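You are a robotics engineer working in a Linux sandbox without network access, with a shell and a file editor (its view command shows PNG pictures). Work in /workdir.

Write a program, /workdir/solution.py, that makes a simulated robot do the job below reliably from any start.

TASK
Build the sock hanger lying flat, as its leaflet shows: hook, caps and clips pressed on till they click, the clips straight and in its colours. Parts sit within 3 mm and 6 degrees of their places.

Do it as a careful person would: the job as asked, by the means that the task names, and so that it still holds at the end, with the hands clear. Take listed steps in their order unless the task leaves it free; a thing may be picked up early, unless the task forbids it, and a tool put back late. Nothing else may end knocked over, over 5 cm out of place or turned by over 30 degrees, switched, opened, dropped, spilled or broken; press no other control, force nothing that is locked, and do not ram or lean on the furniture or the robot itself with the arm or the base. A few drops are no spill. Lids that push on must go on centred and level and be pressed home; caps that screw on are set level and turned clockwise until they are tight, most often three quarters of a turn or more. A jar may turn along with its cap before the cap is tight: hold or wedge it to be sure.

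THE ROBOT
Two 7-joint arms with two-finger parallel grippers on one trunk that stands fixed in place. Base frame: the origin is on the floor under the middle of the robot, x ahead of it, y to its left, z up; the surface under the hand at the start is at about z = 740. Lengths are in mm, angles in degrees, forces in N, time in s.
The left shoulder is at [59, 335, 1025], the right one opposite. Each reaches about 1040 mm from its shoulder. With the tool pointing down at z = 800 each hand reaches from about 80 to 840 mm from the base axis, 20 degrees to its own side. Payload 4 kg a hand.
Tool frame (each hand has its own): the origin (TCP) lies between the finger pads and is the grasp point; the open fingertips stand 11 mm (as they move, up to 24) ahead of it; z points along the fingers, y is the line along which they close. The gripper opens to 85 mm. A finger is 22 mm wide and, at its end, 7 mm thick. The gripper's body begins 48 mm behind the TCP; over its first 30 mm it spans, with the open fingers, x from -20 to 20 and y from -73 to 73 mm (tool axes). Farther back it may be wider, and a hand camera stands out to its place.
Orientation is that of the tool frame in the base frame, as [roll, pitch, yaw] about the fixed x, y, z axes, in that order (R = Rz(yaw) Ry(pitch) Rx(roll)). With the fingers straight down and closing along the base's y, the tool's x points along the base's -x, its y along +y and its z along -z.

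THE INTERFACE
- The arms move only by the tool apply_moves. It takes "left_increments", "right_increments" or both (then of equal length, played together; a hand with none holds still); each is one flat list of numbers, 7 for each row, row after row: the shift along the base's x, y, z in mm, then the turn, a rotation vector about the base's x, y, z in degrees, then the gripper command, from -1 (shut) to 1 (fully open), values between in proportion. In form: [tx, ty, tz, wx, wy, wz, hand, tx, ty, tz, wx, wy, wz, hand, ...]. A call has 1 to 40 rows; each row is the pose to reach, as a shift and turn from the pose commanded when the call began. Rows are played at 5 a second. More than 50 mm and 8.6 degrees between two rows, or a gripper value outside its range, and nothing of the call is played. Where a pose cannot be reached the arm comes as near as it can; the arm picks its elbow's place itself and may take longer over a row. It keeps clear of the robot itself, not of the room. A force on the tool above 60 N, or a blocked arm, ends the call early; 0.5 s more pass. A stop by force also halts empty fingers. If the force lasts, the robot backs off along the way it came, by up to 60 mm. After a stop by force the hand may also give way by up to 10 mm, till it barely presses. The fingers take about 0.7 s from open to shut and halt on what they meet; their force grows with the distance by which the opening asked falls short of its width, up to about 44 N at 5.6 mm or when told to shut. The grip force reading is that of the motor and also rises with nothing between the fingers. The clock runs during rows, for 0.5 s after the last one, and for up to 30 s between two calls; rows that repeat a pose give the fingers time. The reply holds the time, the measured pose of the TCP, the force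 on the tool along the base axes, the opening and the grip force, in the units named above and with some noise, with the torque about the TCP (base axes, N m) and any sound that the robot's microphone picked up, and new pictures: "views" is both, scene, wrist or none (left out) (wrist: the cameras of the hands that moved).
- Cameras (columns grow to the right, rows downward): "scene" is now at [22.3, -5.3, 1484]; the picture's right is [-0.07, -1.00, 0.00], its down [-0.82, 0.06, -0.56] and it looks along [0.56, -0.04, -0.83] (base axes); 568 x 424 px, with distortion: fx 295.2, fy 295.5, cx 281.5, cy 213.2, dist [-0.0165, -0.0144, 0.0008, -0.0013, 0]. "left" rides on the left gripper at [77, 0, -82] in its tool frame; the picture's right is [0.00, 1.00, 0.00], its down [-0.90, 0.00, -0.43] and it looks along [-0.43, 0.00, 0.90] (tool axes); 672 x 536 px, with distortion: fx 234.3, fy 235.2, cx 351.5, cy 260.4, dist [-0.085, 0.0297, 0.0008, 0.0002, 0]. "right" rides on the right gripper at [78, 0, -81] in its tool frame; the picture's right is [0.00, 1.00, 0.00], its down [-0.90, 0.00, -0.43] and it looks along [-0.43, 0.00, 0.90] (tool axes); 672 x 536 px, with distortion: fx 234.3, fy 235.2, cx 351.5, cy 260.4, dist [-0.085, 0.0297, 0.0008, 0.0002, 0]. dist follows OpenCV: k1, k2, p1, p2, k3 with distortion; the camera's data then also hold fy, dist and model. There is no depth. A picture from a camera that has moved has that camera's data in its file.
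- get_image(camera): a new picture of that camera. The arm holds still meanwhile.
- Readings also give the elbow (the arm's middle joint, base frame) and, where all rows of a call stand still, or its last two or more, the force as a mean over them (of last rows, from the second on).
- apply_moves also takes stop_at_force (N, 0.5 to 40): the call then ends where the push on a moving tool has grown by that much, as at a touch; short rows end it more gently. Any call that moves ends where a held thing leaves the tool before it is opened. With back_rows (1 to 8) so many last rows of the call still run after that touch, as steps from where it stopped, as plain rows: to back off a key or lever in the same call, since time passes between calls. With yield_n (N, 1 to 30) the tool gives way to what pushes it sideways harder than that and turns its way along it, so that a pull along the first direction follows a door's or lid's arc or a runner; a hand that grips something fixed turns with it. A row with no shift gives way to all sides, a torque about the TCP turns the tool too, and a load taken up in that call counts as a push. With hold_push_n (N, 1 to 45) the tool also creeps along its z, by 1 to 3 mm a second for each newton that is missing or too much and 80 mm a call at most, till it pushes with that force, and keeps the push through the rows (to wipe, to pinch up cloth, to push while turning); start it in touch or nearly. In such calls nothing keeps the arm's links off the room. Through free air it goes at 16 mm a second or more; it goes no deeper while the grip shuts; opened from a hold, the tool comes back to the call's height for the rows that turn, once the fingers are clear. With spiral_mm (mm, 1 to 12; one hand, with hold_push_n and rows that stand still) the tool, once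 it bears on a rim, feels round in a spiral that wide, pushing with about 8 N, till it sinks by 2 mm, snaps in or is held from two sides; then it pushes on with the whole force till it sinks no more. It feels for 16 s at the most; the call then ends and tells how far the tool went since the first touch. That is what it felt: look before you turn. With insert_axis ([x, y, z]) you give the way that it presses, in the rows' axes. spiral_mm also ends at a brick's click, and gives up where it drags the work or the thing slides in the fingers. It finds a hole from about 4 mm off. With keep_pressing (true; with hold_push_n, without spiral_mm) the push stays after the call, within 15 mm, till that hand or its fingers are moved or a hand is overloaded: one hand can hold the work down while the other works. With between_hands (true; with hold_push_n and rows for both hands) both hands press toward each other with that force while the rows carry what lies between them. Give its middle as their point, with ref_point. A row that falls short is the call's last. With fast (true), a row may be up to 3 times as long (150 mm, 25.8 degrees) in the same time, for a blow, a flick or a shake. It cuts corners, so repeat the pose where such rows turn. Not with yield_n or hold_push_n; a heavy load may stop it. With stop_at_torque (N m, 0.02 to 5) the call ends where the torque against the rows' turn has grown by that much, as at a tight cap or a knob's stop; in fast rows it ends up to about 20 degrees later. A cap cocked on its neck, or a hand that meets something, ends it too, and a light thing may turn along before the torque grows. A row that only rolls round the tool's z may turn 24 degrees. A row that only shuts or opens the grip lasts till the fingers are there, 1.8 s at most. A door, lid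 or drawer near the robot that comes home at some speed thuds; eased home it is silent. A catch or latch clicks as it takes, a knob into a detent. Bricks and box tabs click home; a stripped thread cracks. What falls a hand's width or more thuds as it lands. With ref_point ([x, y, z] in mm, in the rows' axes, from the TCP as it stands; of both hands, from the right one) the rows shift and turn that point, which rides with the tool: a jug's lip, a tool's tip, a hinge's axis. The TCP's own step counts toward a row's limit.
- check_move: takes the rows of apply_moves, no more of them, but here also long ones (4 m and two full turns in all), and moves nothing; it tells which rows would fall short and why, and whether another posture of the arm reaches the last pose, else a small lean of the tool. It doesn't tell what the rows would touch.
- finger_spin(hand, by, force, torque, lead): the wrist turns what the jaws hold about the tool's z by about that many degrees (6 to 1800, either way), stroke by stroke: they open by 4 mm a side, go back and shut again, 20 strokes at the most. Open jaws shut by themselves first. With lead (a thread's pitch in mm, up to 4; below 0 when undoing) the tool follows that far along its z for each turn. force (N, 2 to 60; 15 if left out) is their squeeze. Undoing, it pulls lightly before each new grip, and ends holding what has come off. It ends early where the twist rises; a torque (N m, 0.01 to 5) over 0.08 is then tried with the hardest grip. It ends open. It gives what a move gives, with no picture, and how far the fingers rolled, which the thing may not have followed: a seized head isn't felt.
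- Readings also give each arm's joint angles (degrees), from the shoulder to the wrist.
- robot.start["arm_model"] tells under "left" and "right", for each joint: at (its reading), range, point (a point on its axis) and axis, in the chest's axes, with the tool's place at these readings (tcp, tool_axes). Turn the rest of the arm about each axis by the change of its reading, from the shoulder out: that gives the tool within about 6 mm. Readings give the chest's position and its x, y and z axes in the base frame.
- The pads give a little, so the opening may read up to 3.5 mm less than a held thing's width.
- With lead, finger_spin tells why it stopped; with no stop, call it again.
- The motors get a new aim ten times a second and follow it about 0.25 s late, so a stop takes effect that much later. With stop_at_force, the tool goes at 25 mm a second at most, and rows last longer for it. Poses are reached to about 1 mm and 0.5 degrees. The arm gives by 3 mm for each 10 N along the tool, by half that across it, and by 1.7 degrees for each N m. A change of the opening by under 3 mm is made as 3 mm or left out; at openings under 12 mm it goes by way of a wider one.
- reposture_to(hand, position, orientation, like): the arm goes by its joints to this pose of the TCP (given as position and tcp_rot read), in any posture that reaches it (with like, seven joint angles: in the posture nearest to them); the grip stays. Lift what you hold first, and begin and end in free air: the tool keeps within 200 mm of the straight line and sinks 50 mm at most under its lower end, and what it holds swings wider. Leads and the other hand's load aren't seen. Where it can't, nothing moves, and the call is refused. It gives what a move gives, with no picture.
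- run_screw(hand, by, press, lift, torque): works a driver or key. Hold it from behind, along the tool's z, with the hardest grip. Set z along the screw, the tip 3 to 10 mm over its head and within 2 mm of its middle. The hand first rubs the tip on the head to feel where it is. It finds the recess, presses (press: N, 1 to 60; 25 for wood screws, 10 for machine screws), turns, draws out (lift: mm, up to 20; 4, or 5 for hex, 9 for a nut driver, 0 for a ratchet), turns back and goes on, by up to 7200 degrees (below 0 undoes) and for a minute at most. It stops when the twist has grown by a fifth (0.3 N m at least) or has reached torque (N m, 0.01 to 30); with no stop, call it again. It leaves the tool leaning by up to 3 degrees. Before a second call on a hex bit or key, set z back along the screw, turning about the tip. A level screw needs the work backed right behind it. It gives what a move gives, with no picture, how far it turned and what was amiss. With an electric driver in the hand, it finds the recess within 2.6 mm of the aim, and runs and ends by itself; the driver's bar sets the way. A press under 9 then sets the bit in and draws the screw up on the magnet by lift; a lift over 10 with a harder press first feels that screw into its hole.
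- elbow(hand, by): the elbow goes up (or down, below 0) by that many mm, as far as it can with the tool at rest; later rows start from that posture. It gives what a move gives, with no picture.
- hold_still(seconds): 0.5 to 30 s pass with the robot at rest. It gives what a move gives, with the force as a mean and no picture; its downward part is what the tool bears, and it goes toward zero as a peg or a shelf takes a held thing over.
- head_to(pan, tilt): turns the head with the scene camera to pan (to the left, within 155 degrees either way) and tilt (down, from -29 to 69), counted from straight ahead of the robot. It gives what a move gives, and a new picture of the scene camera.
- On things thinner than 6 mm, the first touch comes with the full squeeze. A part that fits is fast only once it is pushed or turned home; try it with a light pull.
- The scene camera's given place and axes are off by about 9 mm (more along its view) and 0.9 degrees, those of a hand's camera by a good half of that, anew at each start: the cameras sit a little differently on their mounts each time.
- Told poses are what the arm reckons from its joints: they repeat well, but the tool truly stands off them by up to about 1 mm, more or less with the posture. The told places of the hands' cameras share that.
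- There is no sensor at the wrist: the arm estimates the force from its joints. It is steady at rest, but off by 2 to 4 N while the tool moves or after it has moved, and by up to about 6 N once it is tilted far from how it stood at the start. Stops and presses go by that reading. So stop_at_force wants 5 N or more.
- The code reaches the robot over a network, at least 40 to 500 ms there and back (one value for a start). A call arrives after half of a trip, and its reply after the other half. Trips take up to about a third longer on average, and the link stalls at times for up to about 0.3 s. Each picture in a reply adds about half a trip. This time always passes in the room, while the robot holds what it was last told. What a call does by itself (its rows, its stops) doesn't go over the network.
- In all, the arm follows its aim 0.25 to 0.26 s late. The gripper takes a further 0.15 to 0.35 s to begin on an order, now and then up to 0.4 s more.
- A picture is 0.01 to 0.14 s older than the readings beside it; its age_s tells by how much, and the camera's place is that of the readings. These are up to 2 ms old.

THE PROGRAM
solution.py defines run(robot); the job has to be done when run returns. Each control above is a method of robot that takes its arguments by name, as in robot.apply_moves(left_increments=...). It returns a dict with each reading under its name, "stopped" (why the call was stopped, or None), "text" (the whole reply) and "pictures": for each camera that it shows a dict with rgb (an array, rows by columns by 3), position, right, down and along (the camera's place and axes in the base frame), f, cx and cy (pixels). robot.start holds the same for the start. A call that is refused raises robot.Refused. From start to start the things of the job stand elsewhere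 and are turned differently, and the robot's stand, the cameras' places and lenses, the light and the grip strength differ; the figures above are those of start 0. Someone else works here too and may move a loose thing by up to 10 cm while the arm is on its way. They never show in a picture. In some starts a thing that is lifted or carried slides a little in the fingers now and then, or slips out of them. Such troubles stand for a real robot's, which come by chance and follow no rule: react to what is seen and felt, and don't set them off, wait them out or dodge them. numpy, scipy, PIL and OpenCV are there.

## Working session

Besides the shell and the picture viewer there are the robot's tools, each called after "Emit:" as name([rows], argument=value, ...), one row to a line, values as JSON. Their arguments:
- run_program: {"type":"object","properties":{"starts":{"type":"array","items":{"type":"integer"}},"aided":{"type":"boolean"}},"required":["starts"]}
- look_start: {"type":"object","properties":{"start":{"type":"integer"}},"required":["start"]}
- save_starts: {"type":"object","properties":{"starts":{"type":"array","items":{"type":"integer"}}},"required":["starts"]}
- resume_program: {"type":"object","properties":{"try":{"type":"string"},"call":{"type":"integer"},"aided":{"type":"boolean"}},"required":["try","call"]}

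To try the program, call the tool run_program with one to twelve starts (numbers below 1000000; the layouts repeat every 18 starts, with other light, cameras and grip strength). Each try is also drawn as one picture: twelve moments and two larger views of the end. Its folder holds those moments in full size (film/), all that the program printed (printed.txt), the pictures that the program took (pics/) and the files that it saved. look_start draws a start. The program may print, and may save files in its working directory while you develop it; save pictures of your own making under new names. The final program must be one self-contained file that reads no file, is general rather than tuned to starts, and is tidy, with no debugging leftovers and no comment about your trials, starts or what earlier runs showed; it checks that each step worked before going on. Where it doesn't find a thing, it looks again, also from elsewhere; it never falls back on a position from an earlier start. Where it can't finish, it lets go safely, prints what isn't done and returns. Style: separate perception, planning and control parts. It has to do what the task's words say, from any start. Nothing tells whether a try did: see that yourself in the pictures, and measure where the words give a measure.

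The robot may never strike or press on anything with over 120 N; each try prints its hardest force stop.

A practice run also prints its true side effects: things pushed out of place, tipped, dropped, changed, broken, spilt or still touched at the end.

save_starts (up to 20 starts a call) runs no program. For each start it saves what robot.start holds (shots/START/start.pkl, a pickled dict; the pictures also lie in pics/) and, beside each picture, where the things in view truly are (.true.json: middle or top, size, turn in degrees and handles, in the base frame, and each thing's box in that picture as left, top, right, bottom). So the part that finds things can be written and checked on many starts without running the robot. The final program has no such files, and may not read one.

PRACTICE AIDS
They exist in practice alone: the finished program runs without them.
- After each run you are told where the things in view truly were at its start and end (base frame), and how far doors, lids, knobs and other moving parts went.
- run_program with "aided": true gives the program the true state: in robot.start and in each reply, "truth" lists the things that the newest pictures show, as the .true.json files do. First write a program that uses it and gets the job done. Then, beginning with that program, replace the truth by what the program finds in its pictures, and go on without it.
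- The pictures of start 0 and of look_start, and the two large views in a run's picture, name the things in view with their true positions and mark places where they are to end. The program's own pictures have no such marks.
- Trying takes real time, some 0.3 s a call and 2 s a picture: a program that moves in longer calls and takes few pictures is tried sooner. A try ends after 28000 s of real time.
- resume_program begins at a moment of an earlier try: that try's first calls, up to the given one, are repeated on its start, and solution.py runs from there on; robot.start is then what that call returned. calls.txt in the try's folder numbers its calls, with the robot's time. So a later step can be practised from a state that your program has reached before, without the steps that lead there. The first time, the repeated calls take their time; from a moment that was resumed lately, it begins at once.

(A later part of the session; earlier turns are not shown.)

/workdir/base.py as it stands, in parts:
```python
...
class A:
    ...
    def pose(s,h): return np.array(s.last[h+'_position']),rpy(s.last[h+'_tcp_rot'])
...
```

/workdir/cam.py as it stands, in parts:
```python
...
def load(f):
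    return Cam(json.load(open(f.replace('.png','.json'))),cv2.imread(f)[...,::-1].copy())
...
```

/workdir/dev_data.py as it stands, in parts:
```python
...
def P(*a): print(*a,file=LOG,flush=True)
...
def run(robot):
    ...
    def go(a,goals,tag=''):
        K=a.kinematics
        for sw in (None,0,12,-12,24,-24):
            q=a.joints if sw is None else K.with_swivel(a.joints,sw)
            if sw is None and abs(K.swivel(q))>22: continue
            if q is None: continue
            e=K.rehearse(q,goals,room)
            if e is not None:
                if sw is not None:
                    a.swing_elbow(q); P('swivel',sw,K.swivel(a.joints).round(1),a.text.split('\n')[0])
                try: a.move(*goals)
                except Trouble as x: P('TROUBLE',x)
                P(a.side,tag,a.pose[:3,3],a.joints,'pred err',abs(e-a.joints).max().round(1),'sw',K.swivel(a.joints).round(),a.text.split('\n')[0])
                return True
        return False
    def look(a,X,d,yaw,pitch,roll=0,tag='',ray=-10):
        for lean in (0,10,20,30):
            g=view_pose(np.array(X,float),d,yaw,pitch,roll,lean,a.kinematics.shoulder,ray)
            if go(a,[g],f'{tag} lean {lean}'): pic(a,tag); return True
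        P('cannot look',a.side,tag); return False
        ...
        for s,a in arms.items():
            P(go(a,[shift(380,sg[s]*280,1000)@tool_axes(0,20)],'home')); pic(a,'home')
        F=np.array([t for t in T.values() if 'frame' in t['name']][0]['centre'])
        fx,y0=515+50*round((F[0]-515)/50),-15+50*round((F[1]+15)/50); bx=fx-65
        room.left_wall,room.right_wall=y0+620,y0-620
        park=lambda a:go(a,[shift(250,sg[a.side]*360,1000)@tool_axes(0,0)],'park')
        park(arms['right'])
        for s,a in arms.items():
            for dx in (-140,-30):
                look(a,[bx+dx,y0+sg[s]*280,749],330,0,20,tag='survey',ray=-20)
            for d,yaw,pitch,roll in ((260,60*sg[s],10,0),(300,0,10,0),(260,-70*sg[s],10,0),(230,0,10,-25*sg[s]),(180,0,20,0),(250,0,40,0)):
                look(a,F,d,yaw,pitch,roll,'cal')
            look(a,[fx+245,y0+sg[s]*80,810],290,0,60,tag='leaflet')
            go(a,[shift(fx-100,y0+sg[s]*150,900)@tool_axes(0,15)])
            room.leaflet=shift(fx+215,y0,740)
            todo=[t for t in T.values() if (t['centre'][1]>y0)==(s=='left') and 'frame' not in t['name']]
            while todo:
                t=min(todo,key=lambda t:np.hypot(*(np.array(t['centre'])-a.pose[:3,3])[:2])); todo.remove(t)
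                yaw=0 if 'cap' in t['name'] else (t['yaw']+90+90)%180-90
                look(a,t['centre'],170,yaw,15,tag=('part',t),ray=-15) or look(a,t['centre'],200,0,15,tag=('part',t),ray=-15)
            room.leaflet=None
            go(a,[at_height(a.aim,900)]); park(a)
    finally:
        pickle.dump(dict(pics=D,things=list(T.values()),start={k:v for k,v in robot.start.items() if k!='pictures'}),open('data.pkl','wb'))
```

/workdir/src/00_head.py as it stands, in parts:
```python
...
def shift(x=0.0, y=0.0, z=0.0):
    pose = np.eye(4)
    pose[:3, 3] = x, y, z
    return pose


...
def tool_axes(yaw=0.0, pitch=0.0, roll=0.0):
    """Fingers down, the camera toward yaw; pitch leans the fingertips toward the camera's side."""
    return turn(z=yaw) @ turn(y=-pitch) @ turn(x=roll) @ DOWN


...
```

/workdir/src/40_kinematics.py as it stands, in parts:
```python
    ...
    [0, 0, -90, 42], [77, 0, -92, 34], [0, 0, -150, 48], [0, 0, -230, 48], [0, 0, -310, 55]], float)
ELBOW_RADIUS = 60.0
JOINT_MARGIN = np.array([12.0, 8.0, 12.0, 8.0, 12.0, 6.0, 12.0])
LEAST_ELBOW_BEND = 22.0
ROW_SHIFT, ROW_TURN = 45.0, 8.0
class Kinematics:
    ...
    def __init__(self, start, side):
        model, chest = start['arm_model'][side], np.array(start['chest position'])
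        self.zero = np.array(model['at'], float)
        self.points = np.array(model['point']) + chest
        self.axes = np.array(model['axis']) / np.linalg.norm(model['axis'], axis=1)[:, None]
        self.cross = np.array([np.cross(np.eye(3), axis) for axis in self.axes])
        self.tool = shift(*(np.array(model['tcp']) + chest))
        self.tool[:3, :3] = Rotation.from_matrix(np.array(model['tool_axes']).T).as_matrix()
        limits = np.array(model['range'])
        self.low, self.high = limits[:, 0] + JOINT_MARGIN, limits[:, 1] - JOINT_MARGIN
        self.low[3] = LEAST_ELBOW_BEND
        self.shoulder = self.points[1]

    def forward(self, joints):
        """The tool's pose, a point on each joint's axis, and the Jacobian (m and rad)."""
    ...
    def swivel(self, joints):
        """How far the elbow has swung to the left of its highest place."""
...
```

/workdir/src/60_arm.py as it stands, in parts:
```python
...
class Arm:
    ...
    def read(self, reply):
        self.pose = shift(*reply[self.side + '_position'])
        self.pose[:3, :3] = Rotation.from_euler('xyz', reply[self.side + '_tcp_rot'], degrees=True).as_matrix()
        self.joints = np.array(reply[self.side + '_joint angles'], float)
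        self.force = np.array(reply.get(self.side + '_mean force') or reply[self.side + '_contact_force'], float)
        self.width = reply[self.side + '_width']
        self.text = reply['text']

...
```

Emit:
run_program(starts=[0,16], aided=true)

```text
start 0: the program ran to its end; ended at 145 s after 83 calls; force stops 0; side effects: none; picture: runs/012_start0/film.png
truly, at the start (base frame, mm): white hanger frame middle [515.0, -15.0, 760.0], turned -90.0 degrees; teal hanger bar middle [329.0, -15.0, 760.0], turned -90.0 degrees; grey hanger link middle [610.0, 408.0, 755.0], turned -35.0 degrees; grey hanger link middle [555.0, -405.0, 755.0], turned -90.0 degrees; teal hanger hook middle [631.0, -113.0, 756.0], turned -53.0 degrees; black press cap middle [505.0, 447.0, 746.0], turned 147.0 degrees; black press cap middle [661.0, 118.0, 746.0], turned -161.0 degrees; black press cap middle [606.0, -205.0, 755.0], turned 31.0 degrees; black press cap middle [738.0, -378.0, 746.0], turned 84.0 degrees; red hanger clip middle [416.0, 39.0, 756.0], turned 10.0 degrees; yellow hanger clip middle [262.0, -233.0, 749.0], turned -78.0 degrees; blue hanger clip middle [425.0, 160.0, 756.0], turned -135.0 degrees; blue hanger clip middle [387.0, -307.0, 756.0], turned 175.0 degrees; yellow hanger clip middle [490.0, -242.0, 756.0], turned -25.0 degrees; red hanger clip middle [430.0, 360.0, 756.0], turned -90.0 degrees; blue hanger clip middle [301.0, -347.0, 756.0], turned 85.0 degrees
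truly, at the end (base frame, mm): white hanger frame middle [515.0, -15.0, 760.0], turned -90.0 degrees; teal hanger bar middle [329.0, -15.0, 760.0], turned -90.0 degrees; grey hanger link middle [610.0, 408.0, 755.0], turned -35.0 degrees; grey hanger link middle [555.0, -405.0, 755.0], turned -90.0 degrees; teal hanger hook middle [631.0, -113.0, 756.0], turned -53.0 degrees; black press cap middle [505.0, 447.0, 746.0], turned 147.0 degrees; black press cap middle [661.0, 118.0, 746.0], turned -161.0 degrees; black press cap middle [606.0, -205.0, 755.0], turned 31.0 degrees; red hanger clip middle [416.0, 39.0, 756.0], turned 10.0 degrees; yellow hanger clip middle [262.0, -233.0, 749.0], turned -78.0 degrees; blue hanger clip middle [425.0, 160.0, 756.0], turned -135.0 degrees; blue hanger clip middle [387.0, -307.0, 756.0], turned 175.0 degrees; yellow hanger clip middle [490.0, -242.0, 756.0], turned -25.0 degrees; red hanger clip middle [430.0, 360.0, 756.0], turned -90.0 degrees; blue hanger clip middle [301.0, -347.0, 756.0], turned 85.0 degrees; red hanger clip middle [449.0, 286.0, 756.0], turned -157.0 degrees

start 16: the program ran to its end; ended at 155 s after 92 calls; force stops 0; side effects: none; picture: runs/012_start16/film.png
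truly, at the start (base frame, mm): white hanger frame middle [711.0, -111.0, 760.0], turned -90.0 degrees; teal hanger bar middle [525.0, -112.0, 760.0], turned -90.0 degrees; grey hanger link middle [819.0, 221.0, 755.0], turned -30.0 degrees; grey hanger link middle [820.0, -526.0, 755.0], turned -89.0 degrees; teal hanger hook middle [787.0, -348.0, 756.0], turned 105.0 degrees; black press cap middle [843.0, 75.0, 746.0], turned 121.0 degrees; black press cap middle [784.0, 325.0, 755.0], turned -142.0 degrees; black press cap middle [861.0, -203.0, 746.0], turned -158.0 degrees; black press cap middle [777.0, -268.0, 755.0], turned 90.0 degrees; red hanger clip middle [515.0, 240.0, 756.0], turned 119.0 degrees; yellow hanger clip middle [464.0, -193.0, 749.0], turned -82.0 degrees; blue hanger clip middle [627.0, 245.0, 756.0], turned -5.0 degrees; blue hanger clip middle [588.0, -549.0, 757.0], turned -6.0 degrees; yellow hanger clip middle [520.0, -508.0, 756.0], turned 117.0 degrees; red hanger clip middle [614.0, -15.0, 756.0], turned -176.0 degrees; blue hanger clip middle [578.0, -191.0, 756.0], turned 21.0 degrees
truly, at the end (base frame, mm): white hanger frame middle [711.0, -111.0, 760.0], turned -90.0 degrees; teal hanger bar middle [525.0, -112.0, 760.0], turned -90.0 degrees; grey hanger link middle [819.0, 221.0, 755.0], turned -30.0 degrees; grey hanger link middle [820.0, -526.0, 755.0], turned -89.0 degrees; teal hanger hook middle [787.0, -348.0, 756.0], turned 105.0 degrees; black press cap middle [843.0, 75.0, 746.0], turned 121.0 degrees; black press cap middle [784.0, 325.0, 755.0], turned -142.0 degrees; black press cap middle [861.0, -203.0, 746.0], turned -158.0 degrees; black press cap middle [777.0, -268.0, 755.0], turned 90.0 degrees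; red hanger clip middle [515.0, 240.0, 756.0], turned 119.0 degrees; yellow hanger clip middle [464.0, -193.0, 749.0], turned -82.0 degrees; blue hanger clip middle [627.0, 245.0, 756.0], turned -5.0 degrees; blue hanger clip middle [588.0, -549.0, 757.0], turned -6.0 degrees; yellow hanger clip middle [520.0, -508.0, 756.0], turned 117.0 degrees; red hanger clip middle [614.0, -15.0, 756.0], turned -176.0 degrees; blue hanger clip middle [578.0, -191.0, 756.0], turned 21.0 degrees
```

```bash
cd /workdir; for d in $(ls -d runs/* | tail -2); do echo $d; sed -E "s/\('part', \{'name': '([a-z ]*)'[^}]*\}\)/\1/; s/  */ /g" $d/log.txt | cut -c1-170 | awk '/cal|survey|leaf|swivel|cannot|TROUBLE|park/ || !/err [0-3]\./' ; done
```

```text
runs/012_start0
swivel 0 1.4 t: 2.6
left home [ 380.1 280.7 1000. ] [ 13.9 -7.5 1.1 126.2 6.8 42.1 -17.5] pred err 10.5 sw -0.0 t: 9.1
True
True
right park [ 249.7 -358.7 1000.2] [-27.1 -13.7 -13.4 126.4 -3.6 66.6 15.7] pred err 1.3 sw 6.0 t: 17.1
cannot look left survey
left survey lean 0 [375.1 265. 975.2] [ 14.8 -5.3 -2. 129.5 9.3 37.2 -23.6] pred err 0.5 sw -0.0 t: 18.1
left cal lean 0 [484.4 -67.4 925.3] [ 50. 44.9 4.6 62.2 6.3 76.4 -108.4] pred err 13.1 sw -2.0 t: 21.8
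left cal lean 0 [452.9 -15. 965.4] [ 38.8 28.7 -10.3 85.1 14.2 61. -54.3] pred err 0.7 sw 6.0 t: 24.9
left cal lean 0 [494.1 43.3 925.4] [ 9.4 33.6 -32.5 90.4 15.5 52.7 25.1] pred err 0.8 sw 19.0 t: 27.5
left cal lean 0 [455.6 47.1 882.7] [ 2.3 29.1 -29.1 114.8 -12.9 20. -12.5] pred err 1.0 sw 15.0 t: 30.7
left cal lean 0 [439.6 -15. 833.6] [ 62. 35.6 15.8 105.8 12.7 27.5 -61. ] pred err 5.2 sw -9.0 t: 32.7
left cal lean 0 [384.2 -13.8 863.9] [ 99.9 37.7 42.6 121.7 45.3 17.1 -110.1] pred err 18.9 sw -24.0 t: 34.9
swivel 12 11.8 t: 38.6
left leaflet lean 0 [570.5 65.2 888.5] [ 41.6 40.6 -7.9 123.3 122.5 53.7 -160.8] pred err 1.4 sw 6.0 t: 40.2
left [415.2 134.7 900.3] [ 1. 22.8 -44.2 119. 42.1 39.8 -73.2] pred err 18.6 sw 18.0 t: 42.8
swivel 0 0.9 t: 50.6
cannot look left red hanger clip
cannot look left red hanger clip
left grey hanger link lean 0 [579.6 364.4 825.4] [ 43.2 57.9 71.3 100.4 -56.2 53.8 -11. ] pred err 15.1 sw -55.0 t: 58.7
swivel 0 -1.1 t: 63.5
swivel 0 1.9 t: 74.6
left park [ 249.6 360.3 1000.5] [ 20. -15.3 22. 127.2 6.1 67.2 -1.2] pred err 3.5 sw 9.0 t: 78.8
cannot look right survey
right survey lean 0 [ 374.9 -294.9 975.8] [-22.6 -6.4 -28.3 129.5 -1.5 36.7 -5.2] pred err 1.1 sw 5.0 t: 80.3
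right cal lean 0 [483.8 38.7 925.3] [ 37. 43.2 -18.5 68.2 22.7 75.1 -118. ] pred err 15.5 sw -14.0 t: 83.9
right cal lean 0 [453.4 -15. 966.4] [ 18.6 30.2 -37.8 89.2 29.5 62.7 -64.3] pred err 1.5 sw -21.0 t: 86.3
right cal lean 0 [493.9 -72.3 926. ] [ -8.5 41.8 -59.8 92.3 35.9 58.9 11.6] pred err 0.4 sw -39.0 t: 89.0
swivel 0 -0.9 t: 92.6
right cal lean 0 [455.4 -76.1 882.8] [ 18.5 24.5 -1.6 117.6 -45.4 27.1 20.7] pred err 3.2 sw -1.0 t: 95.6
right cal lean 0 [439.7 -15.8 834.5] [ 75.4 37.3 38.7 111.5 -19.2 24.2 -29.7] pred err 1.3 sw 22.0 t: 97.4
swivel 0 0.7 t: 101.1
right cal lean 0 [384.5 -15.6 864.2] [ 99.7 35.8 44.1 127.4 60.7 13.5 -123.5] pred err 3.2 sw 24.0 t: 102.5
swivel 24 24.3 t: 103.6
right leaflet lean 0 [570.7 -95.7 889.1] [ 11.6 50.7 -46.5 126.3 125.8 77.6 -145.9] pred err 134.9 sw -35.0 t: 109.0
swivel 0 -2.9 t: 112.0
right [ 415.4 -164.8 899.9] [ 2.8 18.7 -34.9 121.7 34.9 35.1 -62.4] pred err 20.5 sw -12.0 t: 114.8
swivel 0 -0.3 t: 122.1
cannot look right blue hanger clip
cannot look right blue hanger clip
cannot look right yellow hanger clip
cannot look right yellow hanger clip
swivel 0 -0.2 t: 135.6
swivel 0 1.2 t: 142.4
right park [ 250.8 -360.2 1000.1] [ 42.9 -19.5 37. 127.6 12.5 68.4 -12.3] pred err 2.4 sw -20.0 t: 145.4
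runs/012_start16
True
swivel 0 -1.3 t: 11.1
right home [ 380.5 -280.4 1000.5] [ -2.3 -7.7 -13. 126.1 3.1 41.4 -13.1] pred err 14.0 sw 3.0 t: 17.4
True
right park [ 249.6 -360.2 1000. ] [ -6.7 -13.6 2.5 126.9 0.3 66.4 9. ] pred err 0.7 sw -0.0 t: 19.2
left survey lean 0 [465. 165.7 975.5] [ 11.6 11.9 -20. 111.9 21.4 41.4 -44.9] pred err 1.8 sw 5.0 t: 21.4
left survey lean 0 [575.2 164.1 975.6] [ 9.3 24.2 -17.8 94.3 21.5 46.1 -37.4] pred err 0.6 sw 9.0 t: 23.7
left cal lean 20 [ 633.1 -132.3 918.2] [ 45.1 53.4 2.5 49.2 12.5 61. -110.4] pred err 1.8 sw -1.0 t: 27.0
left cal lean 10 [620.1 -91.6 954. ] [ 33.8 46.6 -14.7 57.4 21.6 60.8 -50.8] pred err 1.3 sw 12.0 t: 30.1
left cal lean 10 [666.6 -37.4 914.7] [ 13.2 53.8 -36.5 57.3 26.5 58.4 27.6] pred err 1.2 sw 31.0 t: 33.3
swivel 0 0.6 t: 36.3
left cal lean 0 [652.4 -49.5 882. ] [ 27.1 49.1 5.5 67.8 -31.4 48.2 -4.1] pred err 1.6 sw -3.0 t: 39.6
left cal lean 0 [ 636.4 -110.7 834. ] [ 54.3 59.4 28.5 56.2 -13.8 52.8 -35.5] pred err 0.4 sw -23.0 t: 42.1
swivel 0 -0.5 t: 45.5
left cal lean 0 [ 579.4 -111.3 864.7] [ 67.8 48.8 24.7 84.8 29.7 27.6 -78.8] pred err 1.2 sw -18.0 t: 46.8
left leaflet lean 0 [770.3 -35.5 889.4] [ 63.5 63.6 48.5 79.4 33.6 4.2 -86.9] pred err 3.0 sw -41.0 t: 48.7
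swivel 0 0.1 t: 53.1
left [615.2 34.5 899.3] [ 11.1 48. -41.1 74.7 45.8 60.1 -60.2] pred err 8.6 sw 31.0 t: 55.1
swivel 0 -0.1 t: 57.8
swivel 0 -0.8 t: 63.8
swivel 0 -0.5 t: 70.0
left park [251.4 359.6 999.8] [-14.7 -13.1 -3.9 126.5 -1.3 66.4 11.4] pred err 1.4 sw -2.0 t: 88.7
right survey lean 0 [ 465.9 -395.7 975.1] [ -7.7 6.5 5.5 117.5 -8.5 37.1 19.1] pred err 0.5 sw 1.0 t: 90.3
right survey lean 0 [ 575.4 -395.8 976.1] [ -5.5 19.4 5.3 100.1 -8.1 41. 15.4] pred err 0.4 sw 2.0 t: 92.8
right cal lean 0 [679.5 -58.4 925.8] [ 38. 60.1 37.6 35.4 -21.9 88.2 -77.6] pred err 14.4 sw 32.0 t: 95.6
swivel 0 -0.4 t: 99.2
right cal lean 0 [ 649. -110.3 965.6] [ 15.7 41.1 -13.6 63.4 14.5 67.4 -29.6] pred err 0.7 sw -11.0 t: 101.4
right cal lean 0 [ 689.7 -168.8 925.8] [ -3.5 52.8 -35.4 54.3 20.5 72.8 47.1] pred err 1.1 sw -30.0 t: 104.3
swivel 0 0.1 t: 107.1
right cal lean 0 [ 651.7 -172.2 882.6] [ 6.2 42.2 5.7 82.1 -37.4 51. 22.5] pred err 0.8 sw 3.0 t: 110.1
right cal lean 0 [ 635.7 -111.2 834.5] [ 41.7 44.5 28. 90.2 -21.4 31.5 -7.9] pred err 0.5 sw 19.0 t: 111.8
right cal lean 0 [ 579.4 -110.7 865. ] [ 59.8 37.5 36.1 117.8 -24.6 -4. -11.6] pred err 2.2 sw 21.0 t: 113.4
right leaflet lean 0 [ 770.4 -195. 889.5] [ 32.4 48. 23.4 104. -11.8 -26.5 -12.5] pred err 0.9 sw 16.0 t: 115.3
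swivel 0 1.2 t: 123.5
swivel 0 -1.1 t: 137.5
right park [ 250.1 -359.6 1000. ] [ 18.3 -15.3 20.2 127.4 6. 66.8 -1.1] pred err 1.8 sw -9.0 t: 154.7
```

```bash
cd /workdir; python3 - <<'E'
import pickle,numpy as np,cv2
D=pickle.load(open('runs/012_start16/data.pkl','rb'))
ims=[p['rgb'] for p in D['pics'] if p['side']=='right' and isinstance(p['tag'],str)]
print([p['tag'] for p in D['pics'] if p['side']=='right' and isinstance(p['tag'],str)],len(D['things']))
ims+= [ims[0]*0]*(12-len(ims))
im=np.vstack([np.hstack(ims[i:i+3]) for i in range(0,12,3)])
cv2.imwrite('v/a.png',cv2.resize(im,None,fx=.75,fy=.75,interpolation=cv2.INTER_AREA)[...,::-1])
E
```

```text
['start', 'home', 'survey', 'survey', 'cal', 'cal', 'cal', 'cal', 'cal', 'cal', 'leaflet'] 19
```

View /workdir/v/a.png

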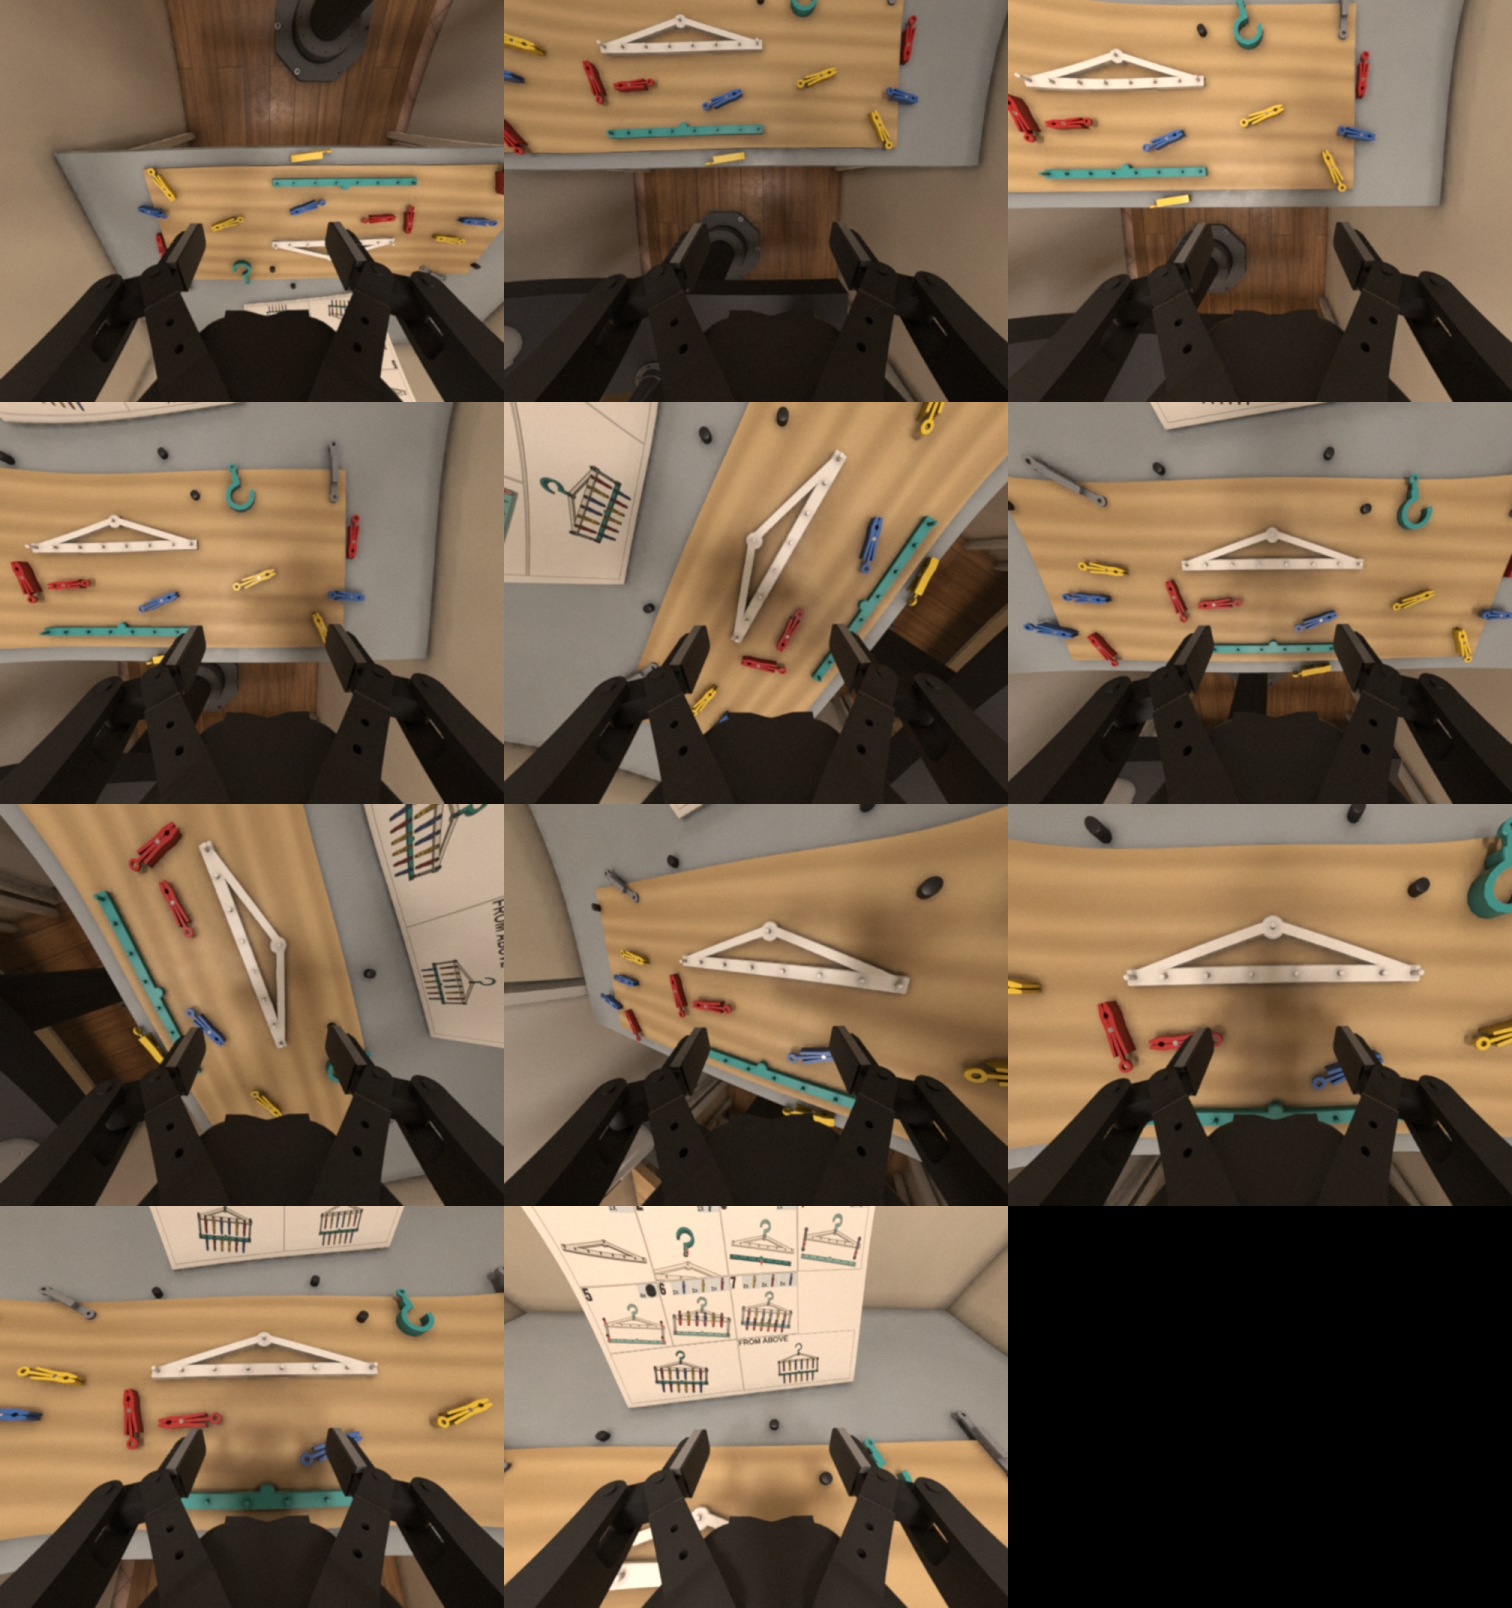

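```bash
cd /workdir; python3 - <<'E'
s=open('src/40_kinematics.py').read()
s=s.replace("JOINT_MARGIN = np.array([12.0, 8.0, 12.0, 8.0, 12.0, 6.0, 12.0])\nLEAST_ELBOW_BEND = 22.0","JOINT_MARGIN = np.array([12.0, 8.0, 12.0, 5.0, 12.0, 6.0, 12.0])\nLEAST_ELBOW_BEND, LEAST_WRIST_BEND = 22.0, 17.0")
s=s.replace("self.low[3] = LEAST_ELBOW_BEND","self.low[3], self.low[5] = LEAST_ELBOW_BEND, LEAST_WRIST_BEND")
s=s.replace("ELBOW_RADIUS = 60.0","ELBOW_RADIUS = 80.0")
open('src/40_kinematics.py','w').write(s)
s=open('dev_data.py').read()
s=s.replace("for lean in (0,10,20,30):","for lean in (0,10,-10,20,-20,30):")
s=s.replace("""            for dx in (-140,-30):
                look(a,[bx+dx,y0+sg[s]*280,749],330,0,20,tag='survey',ray=-20)""","""            for dx,pt in ((-20,0),(80,15)):
                look(a,[bx+dx,y0+sg[s]*280,749],330,0,pt,tag='survey',ray=-pt)""")
s=s.replace("((260,60*sg[s],10,0),(300,0,10,0),(260,-70*sg[s],10,0),(230,0,10,-25*sg[s]),(180,0,20,0),(250,0,40,0))","((250,-70*sg[s],10,0),(300,0,10,0),(250,60*sg[s],10,0),(220,0,10,-25*sg[s]),(160,0,10,0))")
s=s.replace("""            look(a,[fx+245,y0+sg[s]*80,810],290,0,60,tag='leaflet')
            go(a,[shift(fx-100,y0+sg[s]*150,900)@tool_axes(0,15)])
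""","""            if s=='right':
                for dy in (-10,-170): look(a,[fx+235,y0+dy,790],190,0,20,tag='leaflet',ray=5)
                go(a,[shift(fx-50,y0+sg[s]*150,900)@tool_axes(0,10)])
""")
s=s.replace("""            todo=[t for t in T.values() if (t['centre'][1]>y0)==(s=='left') and 'frame' not in t['name']]
            while todo:
                t=min(todo,key=lambda t:np.hypot(*(np.array(t['centre'])-a.pose[:3,3])[:2])); todo.remove(t)
""","""            done=[]
            while True:
                todo=[t for t in T.values() if (t['centre'][1]>y0)==(s=='left') and 'frame' not in t['name'] and not any(np.linalg.norm(np.array(t['centre'])-c)<8 for c in done)]
                if not todo: break
                t=min(todo,key=lambda t:np.hypot(*(np.array(t['centre'])-a.pose[:3,3])[:2])); done.append(np.array(t['centre']))
""")
s=s.replace("170,yaw,15,tag=('part',t),ray=-15) or look(a,t['centre'],200,0,15,tag=('part',t),ray=-15)","170,yaw,10,tag=('part',t),ray=-10) or look(a,t['centre'],200,0,10,tag=('part',t),ray=-10)")
s=s.replace("abs(K.swivel(q))>22","abs(K.swivel(q))>30").replace("'sw',K.swivel(a.joints).round(),","'sw',K.swivel(a.joints).round(),K.swivel(e).round(),'elbow',K.forward(a.joints)[1][3].round(),")
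s=s.replace("P(a.side,tag,a.pose","P(a.side,tag[-28:] if tag[:1]=='(' else tag,a.pose")
open('dev_data.py','w').write(s)
E
cat src/00_head.py src/40_kinematics.py src/60_arm.py dev_data.py > solution.py
```

```text
(no output)
```

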